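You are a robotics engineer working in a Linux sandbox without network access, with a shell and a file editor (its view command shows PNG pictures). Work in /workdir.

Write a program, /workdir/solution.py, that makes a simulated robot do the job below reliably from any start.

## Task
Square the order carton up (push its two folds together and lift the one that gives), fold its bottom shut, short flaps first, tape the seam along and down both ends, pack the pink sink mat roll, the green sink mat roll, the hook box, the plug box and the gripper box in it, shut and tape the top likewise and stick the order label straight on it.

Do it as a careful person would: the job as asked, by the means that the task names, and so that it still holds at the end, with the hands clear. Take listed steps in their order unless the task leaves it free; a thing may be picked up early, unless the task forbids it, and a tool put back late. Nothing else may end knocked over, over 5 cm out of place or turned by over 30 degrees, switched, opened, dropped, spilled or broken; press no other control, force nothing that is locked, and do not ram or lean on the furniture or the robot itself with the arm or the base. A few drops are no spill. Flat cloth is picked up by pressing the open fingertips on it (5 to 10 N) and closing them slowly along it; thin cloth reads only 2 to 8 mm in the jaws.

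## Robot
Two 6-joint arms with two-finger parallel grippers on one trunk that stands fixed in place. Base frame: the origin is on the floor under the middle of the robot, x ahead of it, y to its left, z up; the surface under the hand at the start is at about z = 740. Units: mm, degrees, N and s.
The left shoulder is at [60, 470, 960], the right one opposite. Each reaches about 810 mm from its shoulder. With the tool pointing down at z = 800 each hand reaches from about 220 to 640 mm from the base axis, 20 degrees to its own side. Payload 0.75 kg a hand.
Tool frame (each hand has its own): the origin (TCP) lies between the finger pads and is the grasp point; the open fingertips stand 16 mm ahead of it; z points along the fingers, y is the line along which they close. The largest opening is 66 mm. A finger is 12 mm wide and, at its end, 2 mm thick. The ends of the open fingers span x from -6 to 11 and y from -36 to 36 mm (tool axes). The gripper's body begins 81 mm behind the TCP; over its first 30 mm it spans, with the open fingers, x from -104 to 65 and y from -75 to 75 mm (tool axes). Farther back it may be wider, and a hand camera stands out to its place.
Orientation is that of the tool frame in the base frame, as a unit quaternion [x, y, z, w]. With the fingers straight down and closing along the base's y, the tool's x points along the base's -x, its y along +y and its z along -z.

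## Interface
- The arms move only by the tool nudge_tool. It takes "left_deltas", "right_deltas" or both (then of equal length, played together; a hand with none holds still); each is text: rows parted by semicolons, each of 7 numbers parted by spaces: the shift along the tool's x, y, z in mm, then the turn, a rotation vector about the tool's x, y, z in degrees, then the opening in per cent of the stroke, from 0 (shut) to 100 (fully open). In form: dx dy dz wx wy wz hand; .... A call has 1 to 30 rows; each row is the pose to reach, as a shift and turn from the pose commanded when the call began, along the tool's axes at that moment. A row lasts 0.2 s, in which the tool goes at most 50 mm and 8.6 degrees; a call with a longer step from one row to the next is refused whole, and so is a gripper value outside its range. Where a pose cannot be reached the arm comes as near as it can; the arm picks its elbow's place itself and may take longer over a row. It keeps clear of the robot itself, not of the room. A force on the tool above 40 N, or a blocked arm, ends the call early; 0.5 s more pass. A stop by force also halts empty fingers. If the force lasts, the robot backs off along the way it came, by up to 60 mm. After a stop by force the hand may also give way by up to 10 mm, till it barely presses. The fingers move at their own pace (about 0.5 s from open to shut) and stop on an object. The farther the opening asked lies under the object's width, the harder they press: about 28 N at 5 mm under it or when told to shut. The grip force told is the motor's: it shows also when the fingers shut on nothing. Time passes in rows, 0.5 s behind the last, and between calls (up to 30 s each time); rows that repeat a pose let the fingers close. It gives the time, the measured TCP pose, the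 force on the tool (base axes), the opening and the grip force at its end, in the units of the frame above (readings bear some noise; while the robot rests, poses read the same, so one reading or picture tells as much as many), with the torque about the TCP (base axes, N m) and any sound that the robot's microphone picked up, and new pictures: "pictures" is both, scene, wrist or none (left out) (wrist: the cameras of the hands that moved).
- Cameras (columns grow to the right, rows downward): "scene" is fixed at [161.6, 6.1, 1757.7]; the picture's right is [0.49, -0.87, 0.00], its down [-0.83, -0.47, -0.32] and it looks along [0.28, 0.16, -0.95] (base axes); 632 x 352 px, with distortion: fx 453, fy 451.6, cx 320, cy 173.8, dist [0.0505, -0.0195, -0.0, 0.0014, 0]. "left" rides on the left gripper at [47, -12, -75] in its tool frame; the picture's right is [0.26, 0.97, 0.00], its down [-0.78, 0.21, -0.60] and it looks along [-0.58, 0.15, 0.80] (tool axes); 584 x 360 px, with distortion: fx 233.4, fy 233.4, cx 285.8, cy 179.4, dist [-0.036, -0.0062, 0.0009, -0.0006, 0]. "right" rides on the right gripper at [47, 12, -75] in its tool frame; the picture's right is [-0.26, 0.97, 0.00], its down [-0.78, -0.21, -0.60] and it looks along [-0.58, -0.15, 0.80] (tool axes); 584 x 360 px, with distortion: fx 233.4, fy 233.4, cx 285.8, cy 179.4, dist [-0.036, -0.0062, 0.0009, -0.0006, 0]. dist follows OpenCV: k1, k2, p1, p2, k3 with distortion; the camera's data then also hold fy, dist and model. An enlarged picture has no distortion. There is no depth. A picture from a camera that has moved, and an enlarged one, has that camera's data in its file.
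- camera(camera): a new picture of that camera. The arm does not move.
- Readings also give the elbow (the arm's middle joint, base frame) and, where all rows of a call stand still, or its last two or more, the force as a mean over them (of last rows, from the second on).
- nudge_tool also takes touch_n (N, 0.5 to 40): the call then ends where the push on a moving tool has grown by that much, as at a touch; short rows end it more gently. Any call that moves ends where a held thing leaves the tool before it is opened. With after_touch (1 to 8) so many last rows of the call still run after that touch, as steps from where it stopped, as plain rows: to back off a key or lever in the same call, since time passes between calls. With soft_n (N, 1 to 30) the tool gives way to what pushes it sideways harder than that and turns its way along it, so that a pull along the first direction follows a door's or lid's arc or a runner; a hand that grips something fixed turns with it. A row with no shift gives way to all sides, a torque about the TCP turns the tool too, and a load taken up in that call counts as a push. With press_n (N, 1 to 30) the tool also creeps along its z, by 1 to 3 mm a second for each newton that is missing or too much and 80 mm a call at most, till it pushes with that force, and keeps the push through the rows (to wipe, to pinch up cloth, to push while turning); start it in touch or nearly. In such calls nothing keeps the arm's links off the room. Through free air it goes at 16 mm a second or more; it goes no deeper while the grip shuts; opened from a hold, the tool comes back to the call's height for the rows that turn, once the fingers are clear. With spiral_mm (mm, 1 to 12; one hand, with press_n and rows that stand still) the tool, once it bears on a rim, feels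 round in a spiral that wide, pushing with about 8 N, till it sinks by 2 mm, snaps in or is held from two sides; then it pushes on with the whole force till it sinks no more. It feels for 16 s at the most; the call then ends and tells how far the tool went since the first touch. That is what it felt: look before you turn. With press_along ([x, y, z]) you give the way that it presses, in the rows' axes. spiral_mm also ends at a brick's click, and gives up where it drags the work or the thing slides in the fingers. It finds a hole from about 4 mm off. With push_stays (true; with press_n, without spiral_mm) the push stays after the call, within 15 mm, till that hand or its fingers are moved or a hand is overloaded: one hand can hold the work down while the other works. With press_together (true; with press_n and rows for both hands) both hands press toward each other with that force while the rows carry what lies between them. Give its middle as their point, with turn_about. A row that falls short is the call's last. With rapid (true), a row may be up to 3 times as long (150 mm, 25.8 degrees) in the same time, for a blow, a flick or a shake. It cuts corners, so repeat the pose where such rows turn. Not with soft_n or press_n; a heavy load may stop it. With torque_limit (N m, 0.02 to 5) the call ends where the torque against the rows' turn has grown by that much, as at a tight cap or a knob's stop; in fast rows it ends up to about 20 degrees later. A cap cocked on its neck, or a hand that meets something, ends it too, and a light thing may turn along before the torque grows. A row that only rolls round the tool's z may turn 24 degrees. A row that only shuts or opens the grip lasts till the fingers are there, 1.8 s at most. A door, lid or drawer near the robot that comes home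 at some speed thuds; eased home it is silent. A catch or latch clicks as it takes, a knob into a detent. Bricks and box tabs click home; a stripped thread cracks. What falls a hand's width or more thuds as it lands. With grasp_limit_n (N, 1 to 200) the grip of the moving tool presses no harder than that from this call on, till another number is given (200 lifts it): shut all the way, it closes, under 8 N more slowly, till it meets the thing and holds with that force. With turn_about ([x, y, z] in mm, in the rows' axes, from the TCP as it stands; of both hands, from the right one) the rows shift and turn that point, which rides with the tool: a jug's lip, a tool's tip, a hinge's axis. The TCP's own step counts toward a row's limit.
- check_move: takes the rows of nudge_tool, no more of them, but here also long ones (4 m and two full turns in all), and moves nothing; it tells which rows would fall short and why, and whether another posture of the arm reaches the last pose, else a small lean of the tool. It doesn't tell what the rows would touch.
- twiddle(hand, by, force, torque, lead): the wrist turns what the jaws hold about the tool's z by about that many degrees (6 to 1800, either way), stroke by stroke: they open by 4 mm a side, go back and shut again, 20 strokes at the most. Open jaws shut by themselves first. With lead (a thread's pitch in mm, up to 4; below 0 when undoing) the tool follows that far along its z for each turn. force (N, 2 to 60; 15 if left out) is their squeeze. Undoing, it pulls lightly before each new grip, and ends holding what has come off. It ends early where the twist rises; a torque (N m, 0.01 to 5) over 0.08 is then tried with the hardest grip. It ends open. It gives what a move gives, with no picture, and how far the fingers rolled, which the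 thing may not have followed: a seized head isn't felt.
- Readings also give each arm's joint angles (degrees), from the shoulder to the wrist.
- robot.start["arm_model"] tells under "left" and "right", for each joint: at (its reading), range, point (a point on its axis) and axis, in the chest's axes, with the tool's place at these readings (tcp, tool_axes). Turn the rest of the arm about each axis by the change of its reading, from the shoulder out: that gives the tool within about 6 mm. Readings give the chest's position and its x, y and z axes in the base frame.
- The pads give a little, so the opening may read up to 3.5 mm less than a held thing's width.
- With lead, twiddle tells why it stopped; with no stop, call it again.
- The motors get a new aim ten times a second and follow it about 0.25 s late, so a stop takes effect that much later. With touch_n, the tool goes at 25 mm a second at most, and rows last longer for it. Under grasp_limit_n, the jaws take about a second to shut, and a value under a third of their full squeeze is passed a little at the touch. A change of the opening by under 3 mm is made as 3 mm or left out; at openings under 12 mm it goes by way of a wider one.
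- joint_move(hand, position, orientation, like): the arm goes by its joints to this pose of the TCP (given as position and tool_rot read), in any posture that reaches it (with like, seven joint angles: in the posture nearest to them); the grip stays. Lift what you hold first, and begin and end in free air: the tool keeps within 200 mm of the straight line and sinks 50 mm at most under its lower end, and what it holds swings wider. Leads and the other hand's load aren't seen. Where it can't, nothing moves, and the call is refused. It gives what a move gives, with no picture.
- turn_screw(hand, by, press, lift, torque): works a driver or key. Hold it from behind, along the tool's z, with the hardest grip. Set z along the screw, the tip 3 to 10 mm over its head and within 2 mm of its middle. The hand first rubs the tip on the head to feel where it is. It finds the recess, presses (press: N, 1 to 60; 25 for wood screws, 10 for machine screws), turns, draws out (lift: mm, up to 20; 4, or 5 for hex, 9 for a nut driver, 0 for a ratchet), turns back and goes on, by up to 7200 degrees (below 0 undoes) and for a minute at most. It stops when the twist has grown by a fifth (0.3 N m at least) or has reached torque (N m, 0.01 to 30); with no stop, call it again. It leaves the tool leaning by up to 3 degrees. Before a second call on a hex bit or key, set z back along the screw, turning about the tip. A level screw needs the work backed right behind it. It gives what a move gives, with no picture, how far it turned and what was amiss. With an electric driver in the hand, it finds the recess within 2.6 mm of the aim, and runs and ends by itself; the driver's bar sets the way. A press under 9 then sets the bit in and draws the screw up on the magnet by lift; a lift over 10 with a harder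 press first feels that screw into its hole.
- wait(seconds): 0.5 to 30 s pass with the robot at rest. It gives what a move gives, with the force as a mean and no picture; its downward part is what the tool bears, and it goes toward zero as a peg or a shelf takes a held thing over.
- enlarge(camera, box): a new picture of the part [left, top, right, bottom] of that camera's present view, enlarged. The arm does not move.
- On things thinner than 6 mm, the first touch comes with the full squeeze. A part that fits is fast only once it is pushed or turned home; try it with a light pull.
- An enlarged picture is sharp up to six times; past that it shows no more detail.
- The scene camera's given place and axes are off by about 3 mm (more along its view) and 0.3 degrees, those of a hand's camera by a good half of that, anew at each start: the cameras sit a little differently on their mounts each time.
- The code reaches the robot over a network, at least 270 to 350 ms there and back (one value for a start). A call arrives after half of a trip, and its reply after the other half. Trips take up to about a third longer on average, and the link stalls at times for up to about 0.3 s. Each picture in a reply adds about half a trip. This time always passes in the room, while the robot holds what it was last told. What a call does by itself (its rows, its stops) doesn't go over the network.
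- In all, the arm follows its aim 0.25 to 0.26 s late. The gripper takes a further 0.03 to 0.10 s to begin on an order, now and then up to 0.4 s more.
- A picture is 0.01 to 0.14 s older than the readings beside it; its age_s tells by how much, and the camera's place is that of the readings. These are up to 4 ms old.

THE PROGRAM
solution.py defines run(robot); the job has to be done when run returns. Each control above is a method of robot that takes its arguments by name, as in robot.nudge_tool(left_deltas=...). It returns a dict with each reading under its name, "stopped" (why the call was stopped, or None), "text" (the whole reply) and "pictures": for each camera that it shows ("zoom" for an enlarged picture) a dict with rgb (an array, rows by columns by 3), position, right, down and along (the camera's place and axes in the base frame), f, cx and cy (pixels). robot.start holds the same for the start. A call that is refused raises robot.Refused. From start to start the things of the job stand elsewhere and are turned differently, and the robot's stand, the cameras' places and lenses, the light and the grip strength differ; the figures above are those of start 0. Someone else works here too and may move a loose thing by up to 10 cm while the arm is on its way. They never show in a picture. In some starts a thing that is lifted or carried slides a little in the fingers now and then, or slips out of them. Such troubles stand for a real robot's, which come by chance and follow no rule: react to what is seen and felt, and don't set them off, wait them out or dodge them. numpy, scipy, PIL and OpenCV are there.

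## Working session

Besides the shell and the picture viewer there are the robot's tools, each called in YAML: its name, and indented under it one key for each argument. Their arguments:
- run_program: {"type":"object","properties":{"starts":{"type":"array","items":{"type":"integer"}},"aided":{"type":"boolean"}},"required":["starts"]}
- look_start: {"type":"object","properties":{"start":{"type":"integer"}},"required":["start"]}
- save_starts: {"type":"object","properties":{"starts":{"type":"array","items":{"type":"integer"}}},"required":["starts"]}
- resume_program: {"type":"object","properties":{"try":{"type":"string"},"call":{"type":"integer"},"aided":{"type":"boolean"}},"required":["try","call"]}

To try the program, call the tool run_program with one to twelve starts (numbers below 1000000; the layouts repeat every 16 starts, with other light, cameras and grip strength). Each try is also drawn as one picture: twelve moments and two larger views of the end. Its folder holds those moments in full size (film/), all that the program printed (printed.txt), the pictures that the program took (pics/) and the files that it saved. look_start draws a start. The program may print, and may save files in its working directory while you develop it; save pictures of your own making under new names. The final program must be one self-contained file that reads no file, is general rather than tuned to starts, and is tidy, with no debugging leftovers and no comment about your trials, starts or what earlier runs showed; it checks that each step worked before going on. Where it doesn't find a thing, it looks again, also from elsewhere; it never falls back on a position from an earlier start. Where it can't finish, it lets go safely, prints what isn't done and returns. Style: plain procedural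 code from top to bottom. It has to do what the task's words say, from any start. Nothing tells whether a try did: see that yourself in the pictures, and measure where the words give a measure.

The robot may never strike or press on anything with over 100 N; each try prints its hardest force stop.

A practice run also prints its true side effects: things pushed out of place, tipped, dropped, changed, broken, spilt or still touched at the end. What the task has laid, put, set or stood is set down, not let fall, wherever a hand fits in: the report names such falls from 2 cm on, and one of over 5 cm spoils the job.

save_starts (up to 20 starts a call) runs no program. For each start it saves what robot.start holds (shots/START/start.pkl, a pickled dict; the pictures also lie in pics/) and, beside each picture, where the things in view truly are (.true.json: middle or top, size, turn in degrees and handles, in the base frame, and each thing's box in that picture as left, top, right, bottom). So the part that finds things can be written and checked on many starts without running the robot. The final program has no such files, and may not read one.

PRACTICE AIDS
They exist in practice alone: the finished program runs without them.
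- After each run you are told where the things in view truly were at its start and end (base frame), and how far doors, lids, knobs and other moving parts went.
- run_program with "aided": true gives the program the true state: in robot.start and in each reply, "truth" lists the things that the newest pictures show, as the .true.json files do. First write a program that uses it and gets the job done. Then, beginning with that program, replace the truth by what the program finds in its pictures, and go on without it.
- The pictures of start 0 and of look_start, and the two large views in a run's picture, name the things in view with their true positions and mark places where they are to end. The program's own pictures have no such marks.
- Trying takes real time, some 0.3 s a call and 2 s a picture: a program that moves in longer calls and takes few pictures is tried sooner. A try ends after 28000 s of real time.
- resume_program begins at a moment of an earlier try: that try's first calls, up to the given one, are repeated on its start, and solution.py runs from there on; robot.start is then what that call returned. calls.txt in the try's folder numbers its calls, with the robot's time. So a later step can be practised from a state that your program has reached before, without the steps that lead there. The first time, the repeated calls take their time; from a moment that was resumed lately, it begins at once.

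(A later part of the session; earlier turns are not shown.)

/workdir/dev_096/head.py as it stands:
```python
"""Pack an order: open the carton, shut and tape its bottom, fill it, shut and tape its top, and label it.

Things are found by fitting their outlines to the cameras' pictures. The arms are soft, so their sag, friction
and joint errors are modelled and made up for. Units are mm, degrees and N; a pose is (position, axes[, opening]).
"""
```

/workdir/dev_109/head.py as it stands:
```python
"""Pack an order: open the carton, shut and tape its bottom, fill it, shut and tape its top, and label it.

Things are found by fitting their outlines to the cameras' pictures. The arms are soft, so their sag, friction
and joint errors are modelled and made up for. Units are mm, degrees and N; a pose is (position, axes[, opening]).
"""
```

resume_program:
  try: "109_start120"
  call: 860

```text
start 120: the program ran to its end; ended at 1475 s after 17 calls; force stops 0; side effects: none; picture: runs/110_start120/film.png
truly, at the start (base frame, mm): sink mat roll middle [447.0, 309.0, 760.0], turned 1.0 degrees; order carton inside top [395.0, 120.0, 828.0], turned -90.0 degrees; sink mat roll middle [457.0, 407.0, 760.0], turned 16.0 degrees; hook box middle [345.0, -230.0, 757.0], turned 0.0 degrees; plug box middle [440.0, -230.0, 757.0], turned 0.0 degrees; gripper box middle [530.0, -230.0, 755.0], turned 0.0 degrees; order label middle [620.0, 330.0, 815.0], turned -90.0 degrees; order carton left wall middle [440.0, 155.0, 749.0], turned to 2.0 degrees (shut 90.0, open 0.0); order carton left bottom flap middle [350.0, 155.0, 749.0], turned to 0.0 degrees (shut 90.0, open 0.0); order carton back bottom flap middle [346.0, -50.0, 752.0], turned to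 0.0 degrees (shut 90.0, open 0.0); order carton back wall middle [440.0, -50.0, 752.0], turned to 178.0 degrees (shut 90.0, open 0.0); order carton front bottom flap middle [346.0, 120.0, 742.0], turned to 0.0 degrees (shut 90.0, open 0.0); order carton left top flap middle [530.0, 155.0, 749.0], turned to 0.0 degrees (shut 90.0, open 0.0); order carton front top flap middle [534.0, 120.0, 742.0], turned to 0.0 degrees (shut 90.0, open 0.0); order carton back top flap middle [534.0, -50.0, 752.0], turned to 0.0 degrees (shut 90.0, open 0.0); label feeder middle [646.0, 330.0, 777.0], turned -90.0 degrees
truly, at the end (base frame, mm): order carton middle [389.0, -88.0, 876.0], turned -14.0 degrees; sink mat roll middle [447.0, 309.0, 760.0], turned 1.0 degrees; order carton inside top [410.0, -4.0, 921.0], turned -14.0 degrees; sink mat roll middle [457.0, 407.0, 760.0], turned 16.0 degrees; hook box middle [345.0, -230.0, 757.0], turned 0.0 degrees; plug box middle [440.0, -230.0, 757.0], turned 0.0 degrees; gripper box middle [530.0, -230.0, 755.0], turned 0.0 degrees; order label middle [620.0, 330.0, 815.0], turned -90.0 degrees; door lever middle [139.0, 672.0, 1021.0], turned to -0.0 degrees (shut 0.0, open 40.0); stock tape roll middle [430.0, 530.0, 764.0], turned -90.0 degrees; red tape gun middle [443.0, -345.0, 769.0], turned 3.0 degrees
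truly, parts that move: order carton left wall turns from 90 (shut) to 0 (open) degrees: 2 at the start, 2 to 135 on the way, 89.4 at the end; order carton left bottom flap turns from 90 (shut) to 0 (open) degrees: 0 at the start, 0 to 123.6 on the way, 90 at the end; order carton back bottom flap turns from 90 (shut) to 0 (open) degrees: 0 at the start, -108.1 to 90.3 on the way, 90.3 at the end; order carton back wall turns from 90 (shut) to 0 (open) degrees: 178 at the start, 45 to 178 on the way, 90.6 at the end; order carton front bottom flap turns from 90 (shut) to 0 (open) degrees: 0 at the start, -106.9 to 90.3 on the way, 90.2 at the end; order carton left top flap turns from 90 (shut) to 0 (open) degrees: 0 at the start, 0 to 0 on the way, -0 at the end; order carton front top flap turns from 90 (shut) to 0 (open) degrees: 0 at the start, -1.5 to 4.8 on the way, 0.5 at the end; order carton back top flap turns from 90 (shut) to 0 (open) degrees: 0 at the start, -2.9 to 2.5 on the way, 0.1 at the end
[-19.   1.  10.  37.   5.] [ 369. -396.  908.] [-23.  13.   0. 140.  83.  73. -45.] 22 [-1.  0. -6.] []
[-19.   1.  10.  37.   5.] [ 367. -395.  887.] [-23.  17.   0. 140.  84.  72. -50.] 22 [ 1. -0. -2.] []
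[-19.   1.  10.  36.   5.] [ 369. -377.  879.] [-15.  10.   0. 139.  77.  59. -44.] 22 [-0. -1. -7.] []
[-19.   1.  10.  31.   5.] [ 370. -364.  865.] [ -7.   8.   0. 135.  65.  50. -36.] 22 [-2. -1. -5.] []
[-19.   1.  10.  26.   5.] [ 365. -360.  841.] [  1.   9.   0. 132.  50.  42. -27.] 22 [-3. -0. -1.] []
[-19.   1.  10.  21.   5.] [ 364. -364.  811.] [  8.  12.   0. 131.  34.  35. -16.] 22 [-4.  0.  0.] []
[-19.   1.  10.  17.   5.] [ 363. -371.  784.] [ 13.  16.   0. 131.  17.  29.  -2.] 22 [-4. -1. -0.] []
[-19.   1.  10.  14.   5.] [ 365. -369.  764.] [ 18.  19.   0. 130.   2.  26.  15.] 22 [-4. -2.  2.] []
[-19.   1.  10.  14.   5.] [ 370. -368.  894.] [ 18.   1.   0. 122.   3.  52.  14.] 60 [ 1.  0. -4.] []
drift [  6.22108369 -10.60224288   1.69811454]
```

```bash
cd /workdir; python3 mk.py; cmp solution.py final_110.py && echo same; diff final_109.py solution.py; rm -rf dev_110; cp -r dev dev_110
```

```text
undefined set()
unused top ['run'] []
1943 lines; 0 long
same
1289c1289,1292
<     """Roll the gun up or down about its nose, since it would swivel in the fingers if carried flat."""
---
>     """Roll the gun up or down about its nose, since it would swivel in the fingers if carried flat.
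> 
>     If it has swivelled far, the table turns it back: to follow it, the wrist would have to flip over.
>     """
1290a1294
>         S['seat'][3] = min(S['seat'][3], 14 + angle / 3)
```

run_program:
  starts: [120,129,130,131,132,133,134,135,136,137,138,139]

```text
start 120: the program ran to its end; ended at 2623 s after 1539 calls; force stops 0; side effects: none; picture: runs/111_start120/film.png
truly, at the start (base frame, mm): sink mat roll middle [447.0, 309.0, 760.0], turned 1.0 degrees; order carton inside top [395.0, 120.0, 828.0], turned -90.0 degrees; sink mat roll middle [457.0, 407.0, 760.0], turned 16.0 degrees; hook box middle [345.0, -230.0, 757.0], turned 0.0 degrees; plug box middle [440.0, -230.0, 757.0], turned 0.0 degrees; gripper box middle [530.0, -230.0, 755.0], turned 0.0 degrees; order label middle [620.0, 330.0, 815.0], turned -90.0 degrees; order carton left wall middle [440.0, 155.0, 749.0], turned to 2.0 degrees (shut 90.0, open 0.0); order carton left bottom flap middle [350.0, 155.0, 749.0], turned to 0.0 degrees (shut 90.0, open 0.0); order carton back bottom flap middle [346.0, -50.0, 752.0], turned to 0.0 degrees (shut 90.0, open 0.0); order carton back wall middle [440.0, -50.0, 752.0], turned to 178.0 degrees (shut 90.0, open 0.0); order carton front bottom flap middle [346.0, 120.0, 742.0], turned to 0.0 degrees (shut 90.0, open 0.0); order carton left top flap middle [530.0, 155.0, 749.0], turned to 0.0 degrees (shut 90.0, open 0.0); order carton front top flap middle [534.0, 120.0, 742.0], turned to 0.0 degrees (shut 90.0, open 0.0); order carton back top flap middle [534.0, -50.0, 752.0], turned to 0.0 degrees (shut 90.0, open 0.0); label feeder middle [646.0, 330.0, 777.0], turned -90.0 degrees
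truly, at the end (base frame, mm): order carton middle [402.0, 82.0, 792.0], turned 1.0 degrees; order label middle [407.0, 38.0, 845.0], turned -89.0 degrees; door lever middle [139.0, 672.0, 1021.0], turned to -0.0 degrees (shut 0.0, open 40.0); stock tape roll middle [430.0, 530.0, 764.0], turned -90.0 degrees; red tape gun middle [445.0, -352.0, 769.0], turned 7.0 degrees
truly, parts that move: order carton left wall turns from 90 (shut) to 0 (open) degrees: 2 at the start, 2 to 135 on the way, 88.9 at the end; order carton left bottom flap turns from 90 (shut) to 0 (open) degrees: 0 at the start, 0 to 122.5 on the way, 89.7 at the end; order carton back bottom flap turns from 90 (shut) to 0 (open) degrees: 0 at the start, -108.7 to 90.3 on the way, 90 at the end; order carton back wall turns from 90 (shut) to 0 (open) degrees: 178 at the start, 45 to 178 on the way, 91.1 at the end; order carton front bottom flap turns from 90 (shut) to 0 (open) degrees: 0 at the start, -106 to 90.3 on the way, 90 at the end; order carton left top flap turns from 90 (shut) to 0 (open) degrees: 0 at the start, 0 to 124.2 on the way, 90 at the end; order carton front top flap turns from 90 (shut) to 0 (open) degrees: 0 at the start, -107 to 90.3 on the way, 90.2 at the end; order carton back top flap turns from 90 (shut) to 0 (open) degrees: 0 at the start, -106.1 to 90.3 on the way, 90.1 at the end
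Done: find the carton.
Done: square the carton up.
Done: stand it bottom up.
Done: shut and tape the bottom.
Done: turn the carton over.
Done: pack the goods.
Done: shut and tape the top.
Done: stick the label on.

start 129: the program ran to its end; ended at 1755 s after 949 calls; force stops 0; side effects: none; picture: runs/111_start129/film.png
truly, at the start (base frame, mm): sink mat roll middle [464.0, 300.0, 760.0], turned -169.0 degrees; order carton inside top [351.0, 92.0, 828.0], turned -93.0 degrees; sink mat roll middle [426.0, 419.0, 760.0], turned 2.0 degrees; hook box middle [350.0, -241.0, 757.0], turned -23.0 degrees; plug box middle [447.0, -239.0, 757.0], turned -1.0 degrees; gripper box middle [533.0, -231.0, 755.0], turned 5.0 degrees; order label middle [645.0, 316.0, 815.0], turned -77.0 degrees; order carton left wall middle [397.0, 125.0, 749.0], turned to 2.0 degrees (shut 90.0, open 0.0); order carton left bottom flap middle [308.0, 129.0, 749.0], turned to 0.0 degrees (shut 90.0, open 0.0); order carton back bottom flap middle [294.0, -75.0, 752.0], turned to 0.0 degrees (shut 90.0, open 0.0); order carton front bottom flap middle [302.0, 94.0, 742.0], turned to 0.0 degrees (shut 90.0, open 0.0); order carton left top flap middle [487.0, 121.0, 749.0], turned to 0.0 degrees (shut 90.0, open 0.0); order carton back wall middle [388.0, -80.0, 752.0], turned to 178.0 degrees (shut 90.0, open 0.0); order carton front top flap middle [490.0, 86.0, 742.0], turned to 0.0 degrees (shut 90.0, open 0.0); order carton back top flap middle [482.0, -84.0, 752.0], turned to 0.0 degrees (shut 90.0, open 0.0); label feeder middle [671.0, 321.0, 777.0], turned -77.0 degrees
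truly, at the end (base frame, mm): order carton middle [405.0, 86.0, 792.0], turned -1.0 degrees; order label middle [411.0, 40.0, 845.0], turned -92.0 degrees; door lever middle [139.0, 672.0, 1021.0], turned to -0.0 degrees (shut 0.0, open 40.0); stock tape roll middle [430.0, 530.0, 764.0], turned -90.0 degrees; red tape gun middle [459.0, -360.0, 769.0], turned -4.0 degrees
truly, parts that move: order carton left wall turns from 90 (shut) to 0 (open) degrees: 2 at the start, 2 to 135 on the way, 89.1 at the end; order carton left bottom flap turns from 90 (shut) to 0 (open) degrees: 0 at the start, 0 to 124.9 on the way, 89.7 at the end; order carton back bottom flap turns from 90 (shut) to 0 (open) degrees: 0 at the start, -104.5 to 90.3 on the way, 90 at the end; order carton front bottom flap turns from 90 (shut) to 0 (open) degrees: 0 at the start, -105.4 to 90.3 on the way, 90 at the end; order carton left top flap turns from 90 (shut) to 0 (open) degrees: 0 at the start, 0 to 123.5 on the way, 90 at the end; order carton back wall turns from 90 (shut) to 0 (open) degrees: 178 at the start, 45 to 178 on the way, 90.9 at the end; order carton front top flap turns from 90 (shut) to 0 (open) degrees: 0 at the start, -105.4 to 90.3 on the way, 90.3 at the end; order carton back top flap turns from 90 (shut) to 0 (open) degrees: 0 at the start, -106.8 to 90.3 on the way, 90.2 at the end
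Done: find the carton.
Done: square the carton up.
Done: stand it bottom up.
Done: shut and tape the bottom.
Done: turn the carton over.
Done: pack the goods.
Done: shut and tape the top.
Done: stick the label on.

start 130: the program ran to its end; ended at 1754 s after 954 calls; force stops 0; side effects: none; picture: runs/111_start130/film.png
truly, at the start (base frame, mm): order carton middle [440.0, 120.0, 742.0], turned -90.0 degrees; sink mat roll middle [400.0, 328.0, 760.0], turned 179.0 degrees; order carton inside top [395.0, 120.0, 828.0], turned -90.0 degrees; sink mat roll middle [410.0, 385.0, 760.0], turned 0.0 degrees; hook box middle [345.0, -230.0, 757.0], turned 0.0 degrees; plug box middle [440.0, -230.0, 757.0], turned 0.0 degrees; gripper box middle [518.0, -221.0, 755.0], turned 173.0 degrees; order label middle [620.0, 330.0, 815.0], turned -90.0 degrees; order carton back bottom flap middle [346.0, -50.0, 752.0], turned to 0.0 degrees (shut 90.0, open 0.0); order carton back wall middle [440.0, -50.0, 752.0], turned to 178.0 degrees (shut 90.0, open 0.0); order carton back top flap middle [534.0, -50.0, 752.0], turned to 0.0 degrees (shut 90.0, open 0.0); order carton front bottom flap middle [346.0, 120.0, 742.0], turned to 0.0 degrees (shut 90.0, open 0.0); order carton left bottom flap middle [350.0, 155.0, 749.0], turned to 0.0 degrees (shut 90.0, open 0.0); order carton left wall middle [440.0, 155.0, 749.0], turned to 2.0 degrees (shut 90.0, open 0.0); stock tape roll middle [430.0, 530.0, 764.0], turned -90.0 degrees; red tape gun middle [459.0, -358.0, 769.0], turned 5.0 degrees
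truly, at the end (base frame, mm): order carton middle [398.0, 78.0, 792.0], turned 1.0 degrees; order label middle [402.0, 35.0, 845.0], turned -89.0 degrees; door lever middle [139.0, 672.0, 1021.0], turned to -0.0 degrees (shut 0.0, open 40.0); stock tape roll middle [430.0, 530.0, 764.0], turned -90.0 degrees; red tape gun middle [452.0, -361.0, 769.0], turned 0.0 degrees
truly, parts that move: order carton back bottom flap turns from 90 (shut) to 0 (open) degrees: 0 at the start, -108.1 to 90.3 on the way, 90 at the end; order carton back wall turns from 90 (shut) to 0 (open) degrees: 178 at the start, 45 to 178 on the way, 90.5 at the end; order carton back top flap turns from 90 (shut) to 0 (open) degrees: 0 at the start, -105.9 to 90.3 on the way, 90.2 at the end; order carton front bottom flap turns from 90 (shut) to 0 (open) degrees: 0 at the start, -107 to 90.3 on the way, 90 at the end; order carton left bottom flap turns from 90 (shut) to 0 (open) degrees: 0 at the start, 0 to 125.5 on the way, 89.7 at the end; order carton left wall turns from 90 (shut) to 0 (open) degrees: 2 at the start, 2 to 135 on the way, 89.5 at the end; order carton left top flap turns from 90 (shut) to 0 (open) degrees: 0 at the start, 0 to 125.1 on the way, 90 at the end; door lever turns from 0 (shut) to 40 (open) degrees: -0 at the start, -0 to -0 on the way, -0 at the end
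Done: find the carton.
Done: square the carton up.
Done: stand it bottom up.
Done: shut and tape the bottom.
Done: turn the carton over.
Done: pack the goods.
Done: shut and tape the top.
Done: stick the label on.

start 131: the program ran to its end; ended at 2019 s after 1083 calls; force stops 0; side effects: none; picture: runs/111_start131/film.png
truly, at the start (base frame, mm): order carton middle [440.0, 120.0, 742.0], turned -90.0 degrees; sink mat roll middle [410.0, 310.0, 760.0], turned 0.0 degrees; order carton inside top [395.0, 120.0, 828.0], turned -90.0 degrees; sink mat roll middle [410.0, 385.0, 760.0], turned 0.0 degrees; hook box middle [295.0, -224.0, 757.0], turned 79.0 degrees; plug box middle [440.0, -230.0, 757.0], turned 0.0 degrees; gripper box middle [561.0, -235.0, 755.0], turned -12.0 degrees; order label middle [620.0, 330.0, 815.0], turned -90.0 degrees; order carton back bottom flap middle [346.0, -50.0, 752.0], turned to 0.0 degrees (shut 90.0, open 0.0); order carton back wall middle [440.0, -50.0, 752.0], turned to 178.0 degrees (shut 90.0, open 0.0); stock tape roll middle [430.0, 530.0, 764.0], turned -90.0 degrees; label feeder middle [646.0, 330.0, 777.0], turned -90.0 degrees; order carton back top flap middle [534.0, -50.0, 752.0], turned to 0.0 degrees (shut 90.0, open 0.0); order carton left wall middle [440.0, 155.0, 749.0], turned to 2.0 degrees (shut 90.0, open 0.0); order carton front bottom flap middle [346.0, 120.0, 742.0], turned to 0.0 degrees (shut 90.0, open 0.0); order carton left bottom flap middle [350.0, 155.0, 749.0], turned to 0.0 degrees (shut 90.0, open 0.0)
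truly, at the end (base frame, mm): order carton middle [404.0, 82.0, 792.0], turned -1.0 degrees; order label middle [403.0, 38.0, 845.0], turned -91.0 degrees; door lever middle [139.0, 672.0, 1021.0], turned to -0.0 degrees (shut 0.0, open 40.0); stock tape roll middle [430.0, 530.0, 764.0], turned -90.0 degrees; red tape gun middle [460.0, -354.0, 769.0], turned 5.0 degrees
truly, parts that move: order carton back bottom flap turns from 90 (shut) to 0 (open) degrees: 0 at the start, -106.2 to 90.3 on the way, 90 at the end; order carton back wall turns from 90 (shut) to 0 (open) degrees: 178 at the start, 45 to 178 on the way, 90.3 at the end; order carton back top flap turns from 90 (shut) to 0 (open) degrees: 0 at the start, -107.2 to 90.3 on the way, 90.1 at the end; order carton left wall turns from 90 (shut) to 0 (open) degrees: 2 at the start, 2 to 135 on the way, 89.7 at the end; order carton front bottom flap turns from 90 (shut) to 0 (open) degrees: 0 at the start, -106.6 to 90.3 on the way, 90 at the end; order carton left bottom flap turns from 90 (shut) to 0 (open) degrees: 0 at the start, 0 to 125.5 on the way, 89.7 at the end; door lever turns from 0 (shut) to 40 (open) degrees: -0 at the start, -0 to -0 on the way, -0 at the end; order carton left top flap turns from 90 (shut) to 0 (open) degrees: 0 at the start, 0 to 125.4 on the way, 90 at the end
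Done: find the carton.
Done: square the carton up.
Done: stand it bottom up.
Done: shut and tape the bottom.
Done: turn the carton over.
Done: pack the goods.
Done: shut and tape the top.
Done: stick the label on.

start 132: the program ran to its end; ended at 1804 s after 956 calls; force stops 0; side effects: none; picture: runs/111_start132/film.png
truly, at the start (base frame, mm): sink mat roll middle [410.0, 310.0, 760.0], turned 0.0 degrees; order carton inside top [395.0, 120.0, 828.0], turned -90.0 degrees; sink mat roll middle [446.0, 405.0, 760.0], turned 162.0 degrees; hook box middle [345.0, -230.0, 757.0], turned 0.0 degrees; plug box middle [460.0, -238.0, 757.0], turned 88.0 degrees; gripper box middle [547.0, -227.0, 755.0], turned -175.0 degrees; order label middle [620.0, 330.0, 815.0], turned -90.0 degrees; order carton back bottom flap middle [346.0, -50.0, 752.0], turned to 0.0 degrees (shut 90.0, open 0.0); order carton back wall middle [440.0, -50.0, 752.0], turned to 178.0 degrees (shut 90.0, open 0.0); order carton front bottom flap middle [346.0, 120.0, 742.0], turned to 0.0 degrees (shut 90.0, open 0.0); order carton back top flap middle [534.0, -50.0, 752.0], turned to 0.0 degrees (shut 90.0, open 0.0); order carton left bottom flap middle [350.0, 155.0, 749.0], turned to 0.0 degrees (shut 90.0, open 0.0); order carton left wall middle [440.0, 155.0, 749.0], turned to 2.0 degrees (shut 90.0, open 0.0); order carton front top flap middle [534.0, 120.0, 742.0], turned to 0.0 degrees (shut 90.0, open 0.0); order carton left top flap middle [530.0, 155.0, 749.0], turned to 0.0 degrees (shut 90.0, open 0.0); stock tape roll middle [430.0, 530.0, 764.0], turned -90.0 degrees
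truly, at the end (base frame, mm): order carton middle [405.0, 77.0, 792.0], turned 0.0 degrees; order label middle [412.0, 32.0, 845.0], turned -90.0 degrees; door lever middle [139.0, 672.0, 1021.0], turned to -0.0 degrees (shut 0.0, open 40.0); stock tape roll middle [430.0, 530.0, 764.0], turned -90.0 degrees; red tape gun middle [460.0, -344.0, 769.0], turned 2.0 degrees
truly, parts that move: order carton back bottom flap turns from 90 (shut) to 0 (open) degrees: 0 at the start, -108.1 to 90.3 on the way, 90 at the end; order carton back wall turns from 90 (shut) to 0 (open) degrees: 178 at the start, 45 to 178 on the way, 91.3 at the end; order carton front bottom flap turns from 90 (shut) to 0 (open) degrees: 0 at the start, -107.1 to 90.3 on the way, 90 at the end; order carton back top flap turns from 90 (shut) to 0 (open) degrees: 0 at the start, -104.8 to 90.3 on the way, 90.2 at the end; order carton left bottom flap turns from 90 (shut) to 0 (open) degrees: 0 at the start, 0 to 127.7 on the way, 89.7 at the end; order carton left wall turns from 90 (shut) to 0 (open) degrees: 2 at the start, 2 to 135 on the way, 88.7 at the end; order carton front top flap turns from 90 (shut) to 0 (open) degrees: 0 at the start, -108.4 to 90.3 on the way, 90.3 at the end; order carton left top flap turns from 90 (shut) to 0 (open) degrees: 0 at the start, 0 to 126 on the way, 90 at the end
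Done: find the carton.
Done: square the carton up.
Done: stand it bottom up.
Done: shut and tape the bottom.
Done: turn the carton over.
Done: pack the goods.
Done: shut and tape the top.
Done: stick the label on.

start 133: the program ran to its end; ended at 1753 s after 960 calls; force stops 0; side effects: none; picture: runs/111_start133/film.png
truly, at the start (base frame, mm): order carton middle [401.0, 109.0, 742.0], turned -85.0 degrees; sink mat roll middle [510.0, 293.0, 760.0], turned -5.0 degrees; order carton inside top [356.0, 105.0, 828.0], turned -85.0 degrees; sink mat roll middle [503.0, 373.0, 760.0], turned 5.0 degrees; hook box middle [347.0, -226.0, 757.0], turned 8.0 degrees; plug box middle [450.0, -229.0, 757.0], turned 22.0 degrees; gripper box middle [541.0, -266.0, 755.0], turned 25.0 degrees; order label middle [687.0, 328.0, 815.0], turned -90.0 degrees; order carton left wall middle [398.0, 144.0, 749.0], turned to 2.0 degrees (shut 90.0, open 0.0); order carton left top flap middle [487.0, 151.0, 749.0], turned to 0.0 degrees (shut 90.0, open 0.0); order carton back bottom flap middle [321.0, -68.0, 752.0], turned to 0.0 degrees (shut 90.0, open 0.0); order carton left bottom flap middle [308.0, 136.0, 749.0], turned to 0.0 degrees (shut 90.0, open 0.0); order carton front top flap middle [494.0, 117.0, 742.0], turned to 0.0 degrees (shut 90.0, open 0.0); order carton front bottom flap middle [307.0, 101.0, 742.0], turned to 0.0 degrees (shut 90.0, open 0.0); order carton back wall middle [415.0, -60.0, 752.0], turned to 178.0 degrees (shut 90.0, open 0.0); stock tape roll middle [430.0, 530.0, 764.0], turned -90.0 degrees
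truly, at the end (base frame, mm): order carton middle [401.0, 74.0, 792.0], turned 0.0 degrees; order label middle [405.0, 26.0, 845.0], turned -90.0 degrees; door lever middle [139.0, 672.0, 1021.0], turned to -0.0 degrees (shut 0.0, open 40.0); stock tape roll middle [430.0, 530.0, 764.0], turned -90.0 degrees
truly, parts that move: order carton left wall turns from 90 (shut) to 0 (open) degrees: 2 at the start, 2 to 135 on the way, 89.5 at the end; order carton left top flap turns from 90 (shut) to 0 (open) degrees: 0 at the start, 0 to 123.7 on the way, 89.9 at the end; order carton back bottom flap turns from 90 (shut) to 0 (open) degrees: 0 at the start, -107.6 to 90.3 on the way, 90 at the end; order carton left bottom flap turns from 90 (shut) to 0 (open) degrees: 0 at the start, 0 to 124.9 on the way, 89.7 at the end; order carton front top flap turns from 90 (shut) to 0 (open) degrees: 0 at the start, -108.5 to 90.3 on the way, 90.2 at the end; order carton front bottom flap turns from 90 (shut) to 0 (open) degrees: 0 at the start, -104.1 to 90.3 on the way, 90 at the end; order carton back wall turns from 90 (shut) to 0 (open) degrees: 178 at the start, 45 to 178 on the way, 90.5 at the end; door lever turns from 0 (shut) to 40 (open) degrees: -0 at the start, -0 to -0 on the way, -0 at the end
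Done: find the carton.
Done: square the carton up.
Done: stand it bottom up.
Done: shut and tape the bottom.
Done: turn the carton over.
Done: pack the goods.
Done: shut and tape the top.
Done: stick the label on.

start 134: the program ran to its end; ended at 1876 s after 1067 calls; force stops 0; side effects: none; picture: runs/111_start134/film.png
truly, at the start (base frame, mm): order carton middle [440.0, 120.0, 742.0], turned -90.0 degrees; sink mat roll middle [372.0, 313.0, 760.0], turned -173.0 degrees; order carton inside top [395.0, 120.0, 828.0], turned -90.0 degrees; sink mat roll middle [410.0, 385.0, 760.0], turned 0.0 degrees; hook box middle [345.0, -230.0, 757.0], turned 0.0 degrees; plug box middle [440.0, -230.0, 757.0], turned 0.0 degrees; gripper box middle [530.0, -230.0, 755.0], turned 0.0 degrees; order label middle [620.0, 330.0, 815.0], turned -90.0 degrees; stock tape roll middle [430.0, 530.0, 764.0], turned -90.0 degrees; label feeder middle [646.0, 330.0, 777.0], turned -90.0 degrees; order carton back bottom flap middle [346.0, -50.0, 752.0], turned to 0.0 degrees (shut 90.0, open 0.0); order carton left wall middle [440.0, 155.0, 749.0], turned to 2.0 degrees (shut 90.0, open 0.0); order carton left top flap middle [530.0, 155.0, 749.0], turned to 0.0 degrees (shut 90.0, open 0.0); order carton back wall middle [440.0, -50.0, 752.0], turned to 178.0 degrees (shut 90.0, open 0.0); order carton left bottom flap middle [350.0, 155.0, 749.0], turned to 0.0 degrees (shut 90.0, open 0.0); order carton front bottom flap middle [346.0, 120.0, 742.0], turned to 0.0 degrees (shut 90.0, open 0.0)
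truly, at the end (base frame, mm): order carton middle [406.0, 82.0, 792.0], turned -1.0 degrees; order label middle [412.0, 40.0, 845.0], turned -90.0 degrees; door lever middle [139.0, 672.0, 1021.0], turned to -0.0 degrees (shut 0.0, open 40.0); stock tape roll middle [430.0, 530.0, 764.0], turned -90.0 degrees; red tape gun middle [463.0, -354.0, 769.0], turned 4.0 degrees
truly, parts that move: order carton back bottom flap turns from 90 (shut) to 0 (open) degrees: 0 at the start, -106.7 to 90.3 on the way, 90 at the end; order carton left wall turns from 90 (shut) to 0 (open) degrees: 2 at the start, 2 to 135 on the way, 89.2 at the end; order carton left top flap turns from 90 (shut) to 0 (open) degrees: 0 at the start, 0 to 123.6 on the way, 90 at the end; order carton back wall turns from 90 (shut) to 0 (open) degrees: 178 at the start, 45 to 178 on the way, 90.8 at the end; order carton left bottom flap turns from 90 (shut) to 0 (open) degrees: 0 at the start, 0 to 125.3 on the way, 89.7 at the end; order carton front bottom flap turns from 90 (shut) to 0 (open) degrees: 0 at the start, -104.8 to 90.3 on the way, 90 at the end; order carton front top flap turns from 90 (shut) to 0 (open) degrees: 0 at the start, -104.5 to 90.3 on the way, 90.3 at the end; door lever turns from 0 (shut) to 40 (open) degrees: -0 at the start, -0 to -0 on the way, -0 at the end
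Done: find the carton.
Done: square the carton up.
Done: stand it bottom up.
Done: shut and tape the bottom.
Done: turn the carton over.
Done: pack the goods.
Done: shut and tape the top.
Done: stick the label on.

start 135: the program ran to its end; ended at 2064 s after 1112 calls; force stops 0; side effects: none; picture: runs/111_start135/film.png
truly, at the start (base frame, mm): sink mat roll middle [410.0, 310.0, 760.0], turned 0.0 degrees; order carton inside top [395.0, 120.0, 828.0], turned -90.0 degrees; sink mat roll middle [363.0, 403.0, 760.0], turned -174.0 degrees; hook box middle [345.0, -230.0, 757.0], turned 0.0 degrees; plug box middle [440.0, -230.0, 757.0], turned 0.0 degrees; gripper box middle [530.0, -230.0, 755.0], turned 0.0 degrees; order label middle [620.0, 330.0, 815.0], turned -90.0 degrees; order carton back bottom flap middle [346.0, -50.0, 752.0], turned to 0.0 degrees (shut 90.0, open 0.0); order carton left bottom flap middle [350.0, 155.0, 749.0], turned to 0.0 degrees (shut 90.0, open 0.0); order carton back wall middle [440.0, -50.0, 752.0], turned to 178.0 degrees (shut 90.0, open 0.0); order carton left wall middle [440.0, 155.0, 749.0], turned to 2.0 degrees (shut 90.0, open 0.0); order carton front bottom flap middle [346.0, 120.0, 742.0], turned to 0.0 degrees (shut 90.0, open 0.0); order carton left top flap middle [530.0, 155.0, 749.0], turned to 0.0 degrees (shut 90.0, open 0.0); order carton back top flap middle [534.0, -50.0, 752.0], turned to 0.0 degrees (shut 90.0, open 0.0); order carton front top flap middle [534.0, 120.0, 742.0], turned to 0.0 degrees (shut 90.0, open 0.0); label feeder middle [646.0, 330.0, 777.0], turned -90.0 degrees
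truly, at the end (base frame, mm): order carton middle [400.0, 75.0, 792.0], turned 1.0 degrees; order label middle [402.0, 30.0, 845.0], turned -90.0 degrees; door lever middle [139.0, 672.0, 1021.0], turned to -0.0 degrees (shut 0.0, open 40.0); stock tape roll middle [430.0, 530.0, 764.0], turned -90.0 degrees; red tape gun middle [472.0, -364.0, 769.0], turned -1.0 degrees
truly, parts that move: order carton back bottom flap turns from 90 (shut) to 0 (open) degrees: 0 at the start, -106 to 90.3 on the way, 90 at the end; order carton left bottom flap turns from 90 (shut) to 0 (open) degrees: 0 at the start, 0 to 125 on the way, 89.7 at the end; order carton back wall turns from 90 (shut) to 0 (open) degrees: 178 at the start, 45 to 178 on the way, 90.6 at the end; order carton left wall turns from 90 (shut) to 0 (open) degrees: 2 at the start, 2 to 135 on the way, 89.4 at the end; order carton front bottom flap turns from 90 (shut) to 0 (open) degrees: 0 at the start, -107.9 to 90.3 on the way, 90 at the end; order carton left top flap turns from 90 (shut) to 0 (open) degrees: 0 at the start, 0 to 124.5 on the way, 89.9 at the end; order carton back top flap turns from 90 (shut) to 0 (open) degrees: 0 at the start, -106.7 to 90.3 on the way, 90.2 at the end; order carton front top flap turns from 90 (shut) to 0 (open) degrees: 0 at the start, -107.4 to 90.3 on the way, 90.2 at the end
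Done: find the carton.
Done: square the carton up.
Done: stand it bottom up.
Done: shut and tape the bottom.
Done: turn the carton over.
Done: pack the goods.
Done: shut and tape the top.
Done: stick the label on.

start 136: the program ran to its end; ended at 2227 s after 1268 calls; force stops 0; side effects: none; picture: runs/111_start136/film.png
truly, at the start (base frame, mm): sink mat roll middle [447.0, 309.0, 760.0], turned 1.0 degrees; order carton inside top [395.0, 120.0, 828.0], turned -90.0 degrees; sink mat roll middle [457.0, 407.0, 760.0], turned 16.0 degrees; hook box middle [345.0, -230.0, 757.0], turned 0.0 degrees; plug box middle [440.0, -230.0, 757.0], turned 0.0 degrees; gripper box middle [530.0, -230.0, 755.0], turned 0.0 degrees; order label middle [620.0, 330.0, 815.0], turned -90.0 degrees; order carton back bottom flap middle [346.0, -50.0, 752.0], turned to 0.0 degrees (shut 90.0, open 0.0); order carton back wall middle [440.0, -50.0, 752.0], turned to 178.0 degrees (shut 90.0, open 0.0); order carton back top flap middle [534.0, -50.0, 752.0], turned to 0.0 degrees (shut 90.0, open 0.0); order carton front bottom flap middle [346.0, 120.0, 742.0], turned to 0.0 degrees (shut 90.0, open 0.0); order carton left bottom flap middle [350.0, 155.0, 749.0], turned to 0.0 degrees (shut 90.0, open 0.0); order carton left wall middle [440.0, 155.0, 749.0], turned to 2.0 degrees (shut 90.0, open 0.0); order carton front top flap middle [534.0, 120.0, 742.0], turned to 0.0 degrees (shut 90.0, open 0.0); order carton left top flap middle [530.0, 155.0, 749.0], turned to 0.0 degrees (shut 90.0, open 0.0); red tape gun middle [458.0, -358.0, 769.0], turned 5.0 degrees
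truly, at the end (base frame, mm): order carton middle [404.0, 81.0, 792.0], turned 1.0 degrees; order label middle [408.0, 36.0, 845.0], turned -89.0 degrees; door lever middle [139.0, 672.0, 1021.0], turned to -0.0 degrees (shut 0.0, open 40.0); stock tape roll middle [430.0, 530.0, 764.0], turned -90.0 degrees; red tape gun middle [442.0, -348.0, 769.0], turned 1.0 degrees
truly, parts that move: order carton back bottom flap turns from 90 (shut) to 0 (open) degrees: 0 at the start, -105.8 to 90.3 on the way, 90 at the end; order carton back wall turns from 90 (shut) to 0 (open) degrees: 178 at the start, 45 to 178 on the way, 90.9 at the end; order carton back top flap turns from 90 (shut) to 0 (open) degrees: 0 at the start, -107.2 to 90.3 on the way, 90.1 at the end; order carton front bottom flap turns from 90 (shut) to 0 (open) degrees: 0 at the start, -107.3 to 90.3 on the way, 90 at the end; order carton left bottom flap turns from 90 (shut) to 0 (open) degrees: 0 at the start, 0 to 123.4 on the way, 89.7 at the end; order carton left wall turns from 90 (shut) to 0 (open) degrees: 2 at the start, 2 to 135 on the way, 89.1 at the end; order carton front top flap turns from 90 (shut) to 0 (open) degrees: 0 at the start, -107.1 to 90.3 on the way, 90.2 at the end; order carton left top flap turns from 90 (shut) to 0 (open) degrees: 0 at the start, 0 to 123.6 on the way, 89.9 at the end
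Done: find the carton.
Done: square the carton up.
Done: stand it bottom up.
Done: shut and tape the bottom.
Done: turn the carton over.
Done: pack the goods.
Done: shut and tape the top.
Done: stick the label on.

start 137: the program ran to its end; ended at 1798 s after 970 calls; force stops 0; side effects: none; picture: runs/111_start137/film.png
truly, at the start (base frame, mm): sink mat roll middle [410.0, 310.0, 760.0], turned 0.0 degrees; order carton inside top [395.0, 120.0, 828.0], turned -90.0 degrees; sink mat roll middle [410.0, 385.0, 760.0], turned 0.0 degrees; hook box middle [323.0, -220.0, 757.0], turned -175.0 degrees; plug box middle [440.0, -230.0, 757.0], turned 0.0 degrees; gripper box middle [530.0, -230.0, 755.0], turned 0.0 degrees; order label middle [620.0, 330.0, 815.0], turned -90.0 degrees; order carton back bottom flap middle [346.0, -50.0, 752.0], turned to 0.0 degrees (shut 90.0, open 0.0); order carton left bottom flap middle [350.0, 155.0, 749.0], turned to 0.0 degrees (shut 90.0, open 0.0); order carton left wall middle [440.0, 155.0, 749.0], turned to 2.0 degrees (shut 90.0, open 0.0); order carton front bottom flap middle [346.0, 120.0, 742.0], turned to 0.0 degrees (shut 90.0, open 0.0); order carton back wall middle [440.0, -50.0, 752.0], turned to 178.0 degrees (shut 90.0, open 0.0); order carton left top flap middle [530.0, 155.0, 749.0], turned to 0.0 degrees (shut 90.0, open 0.0); order carton front top flap middle [534.0, 120.0, 742.0], turned to 0.0 degrees (shut 90.0, open 0.0); order carton back top flap middle [534.0, -50.0, 752.0], turned to 0.0 degrees (shut 90.0, open 0.0); label feeder middle [646.0, 330.0, 777.0], turned -90.0 degrees
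truly, at the end (base frame, mm): order carton middle [406.0, 75.0, 792.0], turned 2.0 degrees; order label middle [410.0, 32.0, 845.0], turned -88.0 degrees; stock tape roll middle [430.0, 530.0, 764.0], turned -90.0 degrees; red tape gun middle [456.0, -369.0, 769.0], turned 0.0 degrees
truly, parts that move: order carton back bottom flap turns from 90 (shut) to 0 (open) degrees: 0 at the start, -108 to 90.3 on the way, 90 at the end; order carton left bottom flap turns from 90 (shut) to 0 (open) degrees: 0 at the start, 0 to 126.4 on the way, 89.7 at the end; order carton left wall turns from 90 (shut) to 0 (open) degrees: 2 at the start, 2 to 135 on the way, 89.5 at the end; order carton front bottom flap turns from 90 (shut) to 0 (open) degrees: 0 at the start, -103.2 to 90.3 on the way, 90 at the end; order carton back wall turns from 90 (shut) to 0 (open) degrees: 178 at the start, 45 to 178 on the way, 90.5 at the end; order carton left top flap turns from 90 (shut) to 0 (open) degrees: 0 at the start, 0 to 125.6 on the way, 89.9 at the end; order carton front top flap turns from 90 (shut) to 0 (open) degrees: 0 at the start, -108.2 to 90.3 on the way, 90.2 at the end; order carton back top flap turns from 90 (shut) to 0 (open) degrees: 0 at the start, -103.8 to 90.3 on the way, 90.1 at the end
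Done: find the carton.
Done: square the carton up.
Done: stand it bottom up.
Done: shut and tape the bottom.
Done: turn the carton over.
Done: pack the goods.
Done: shut and tape the top.
Done: stick the label on.

start 138: the program ran to its end; ended at 2907 s after 1669 calls; force stops 0; side effects: none; picture: runs/111_start138/film.png
truly, at the start (base frame, mm): order carton middle [437.0, 93.0, 742.0], turned -95.0 degrees; sink mat roll middle [448.0, 290.0, 760.0], turned -10.0 degrees; order carton inside top [393.0, 97.0, 828.0], turned -95.0 degrees; sink mat roll middle [461.0, 385.0, 760.0], turned 14.0 degrees; hook box middle [349.0, -243.0, 757.0], turned -4.0 degrees; plug box middle [450.0, -241.0, 757.0], turned -7.0 degrees; gripper box middle [528.0, -228.0, 755.0], turned 0.0 degrees; order label middle [642.0, 360.0, 815.0], turned -96.0 degrees; order carton back bottom flap middle [330.0, -69.0, 752.0], turned to 0.0 degrees (shut 90.0, open 0.0); order carton back wall middle [424.0, -76.0, 752.0], turned to 178.0 degrees (shut 90.0, open 0.0); order carton back top flap middle [517.0, -84.0, 752.0], turned to 0.0 degrees (shut 90.0, open 0.0); order carton front bottom flap middle [344.0, 100.0, 742.0], turned to 0.0 degrees (shut 90.0, open 0.0); order carton left bottom flap middle [350.0, 135.0, 749.0], turned to 0.0 degrees (shut 90.0, open 0.0); order carton left wall middle [440.0, 128.0, 749.0], turned to 2.0 degrees (shut 90.0, open 0.0); order carton front top flap middle [531.0, 86.0, 742.0], turned to 0.0 degrees (shut 90.0, open 0.0); order carton left top flap middle [530.0, 121.0, 749.0], turned to 0.0 degrees (shut 90.0, open 0.0)
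truly, at the end (base frame, mm): order carton middle [431.0, 77.0, 792.0], turned -13.0 degrees; order label middle [642.0, 360.0, 815.0], turned -96.0 degrees; door lever middle [139.0, 672.0, 1021.0], turned to -0.0 degrees (shut 0.0, open 40.0); stock tape roll middle [430.0, 530.0, 764.0], turned -90.0 degrees
truly, parts that move: order carton back bottom flap turns from 90 (shut) to 0 (open) degrees: 0 at the start, -105.2 to 90.3 on the way, 90 at the end; order carton back wall turns from 90 (shut) to 0 (open) degrees: 178 at the start, 45 to 178 on the way, 90.3 at the end; order carton back top flap turns from 90 (shut) to 0 (open) degrees: 0 at the start, -107 to 90.3 on the way, 90.2 at the end; order carton front bottom flap turns from 90 (shut) to 0 (open) degrees: 0 at the start, -108.4 to 90.3 on the way, 90 at the end; order carton left bottom flap turns from 90 (shut) to 0 (open) degrees: 0 at the start, 0 to 125.4 on the way, 89.7 at the end; order carton left wall turns from 90 (shut) to 0 (open) degrees: 2 at the start, 2 to 135 on the way, 89.7 at the end; order carton front top flap turns from 90 (shut) to 0 (open) degrees: 0 at the start, -106.8 to 90.3 on the way, 90.3 at the end; order carton left top flap turns from 90 (shut) to 0 (open) degrees: 0 at the start, 0 to 125 on the way, 90 at the end
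Done: find the carton.
Done: square the carton up.
Done: stand it bottom up.
Done: shut and tape the bottom.
Done: turn the carton over.
Done: pack the goods.
Stopped, as the tape gun has fallen out of reach. Not done: shut and tape the top; stick the label on.

start 139: the program ran to its end; ended at 402 s after 169 calls; force stops 0; side effects: none; picture: runs/111_start139/film.png
truly, at the start (base frame, mm): sink mat roll middle [519.0, 307.0, 760.0], turned -176.0 degrees; order carton inside top [412.0, 128.0, 828.0], turned -99.0 degrees; sink mat roll middle [452.0, 393.0, 760.0], turned -2.0 degrees; hook box middle [375.0, -235.0, 757.0], turned -18.0 degrees; plug box middle [500.0, -243.0, 757.0], turned 11.0 degrees; gripper box middle [581.0, -220.0, 755.0], turned -1.0 degrees; order label middle [717.0, 345.0, 815.0], turned -72.0 degrees; order carton back bottom flap middle [337.0, -33.0, 752.0], turned to 0.0 degrees (shut 90.0, open 0.0); order carton back wall middle [430.0, -47.0, 752.0], turned to 178.0 degrees (shut 90.0, open 0.0); order carton back top flap middle [522.0, -62.0, 752.0], turned to 0.0 degrees (shut 90.0, open 0.0); order carton front bottom flap middle [363.0, 135.0, 742.0], turned to 0.0 degrees (shut 90.0, open 0.0); order carton left bottom flap middle [373.0, 169.0, 749.0], turned to 0.0 degrees (shut 90.0, open 0.0); order carton left wall middle [461.0, 155.0, 749.0], turned to 2.0 degrees (shut 90.0, open 0.0); order carton front top flap middle [549.0, 106.0, 742.0], turned to 0.0 degrees (shut 90.0, open 0.0); order carton left top flap middle [550.0, 142.0, 749.0], turned to 0.0 degrees (shut 90.0, open 0.0); red tape gun middle [536.0, -372.0, 769.0], turned 5.0 degrees
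truly, at the end (base frame, mm): order carton middle [309.0, 35.0, 876.0], turned -165.0 degrees; sink mat roll middle [519.0, 307.0, 760.0], turned -176.0 degrees; order carton inside top [332.0, -49.0, 921.0], turned -165.0 degrees; sink mat roll middle [452.0, 393.0, 760.0], turned -2.0 degrees; hook box middle [375.0, -235.0, 757.0], turned -18.0 degrees; plug box middle [500.0, -243.0, 757.0], turned 11.0 degrees; gripper box middle [581.0, -220.0, 755.0], turned -1.0 degrees; order label middle [717.0, 345.0, 815.0], turned -72.0 degrees; door lever middle [189.0, 672.0, 1021.0], turned to -0.0 degrees (shut 0.0, open 40.0); door middle [-100.0, 672.0, 999.0], turned to 0.0 degrees (shut 0.0, open 100.0); stock tape roll middle [480.0, 530.0, 764.0], turned -90.0 degrees; order carton back bottom flap middle [345.0, -104.0, 958.0], turned to 44.7 degrees (shut 90.0, open 0.0); order carton back wall middle [352.0, -133.0, 876.0], turned to 90.6 degrees (shut 90.0, open 0.0)
truly, parts that move: order carton back bottom flap turns from 90 (shut) to 0 (open) degrees: 0 at the start, -110 to 90.3 on the way, 44.7 at the end; order carton back wall turns from 90 (shut) to 0 (open) degrees: 178 at the start, 45 to 178 on the way, 90.6 at the end; order carton back top flap turns from 90 (shut) to 0 (open) degrees: 0 at the start, 0 to 1.4 on the way, 0.3 at the end; order carton front bottom flap turns from 90 (shut) to 0 (open) degrees: 0 at the start, -106.1 to 87.1 on the way, 40.7 at the end; order carton left bottom flap turns from 90 (shut) to 0 (open) degrees: 0 at the start, 0 to 126.2 on the way, 87.1 at the end; order carton left wall turns from 90 (shut) to 0 (open) degrees: 2 at the start, 2 to 135 on the way, 89.4 at the end; order carton front top flap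 turns from 90 (shut) to 0 (open) degrees: 0 at the start, -0.2 to 3.2 on the way, 3.2 at the end; order carton left top flap turns from 90 (shut) to 0 (open) degrees: 0 at the start, 0 to 0 on the way, -0 at the end
Done: find the carton.
Done: square the carton up.
Done: stand it bottom up.
Stopped, as the carton is not as expected. Not done: shut and tape the bottom; turn the carton over; pack the goods; shut and tape the top; stick the label on.
```

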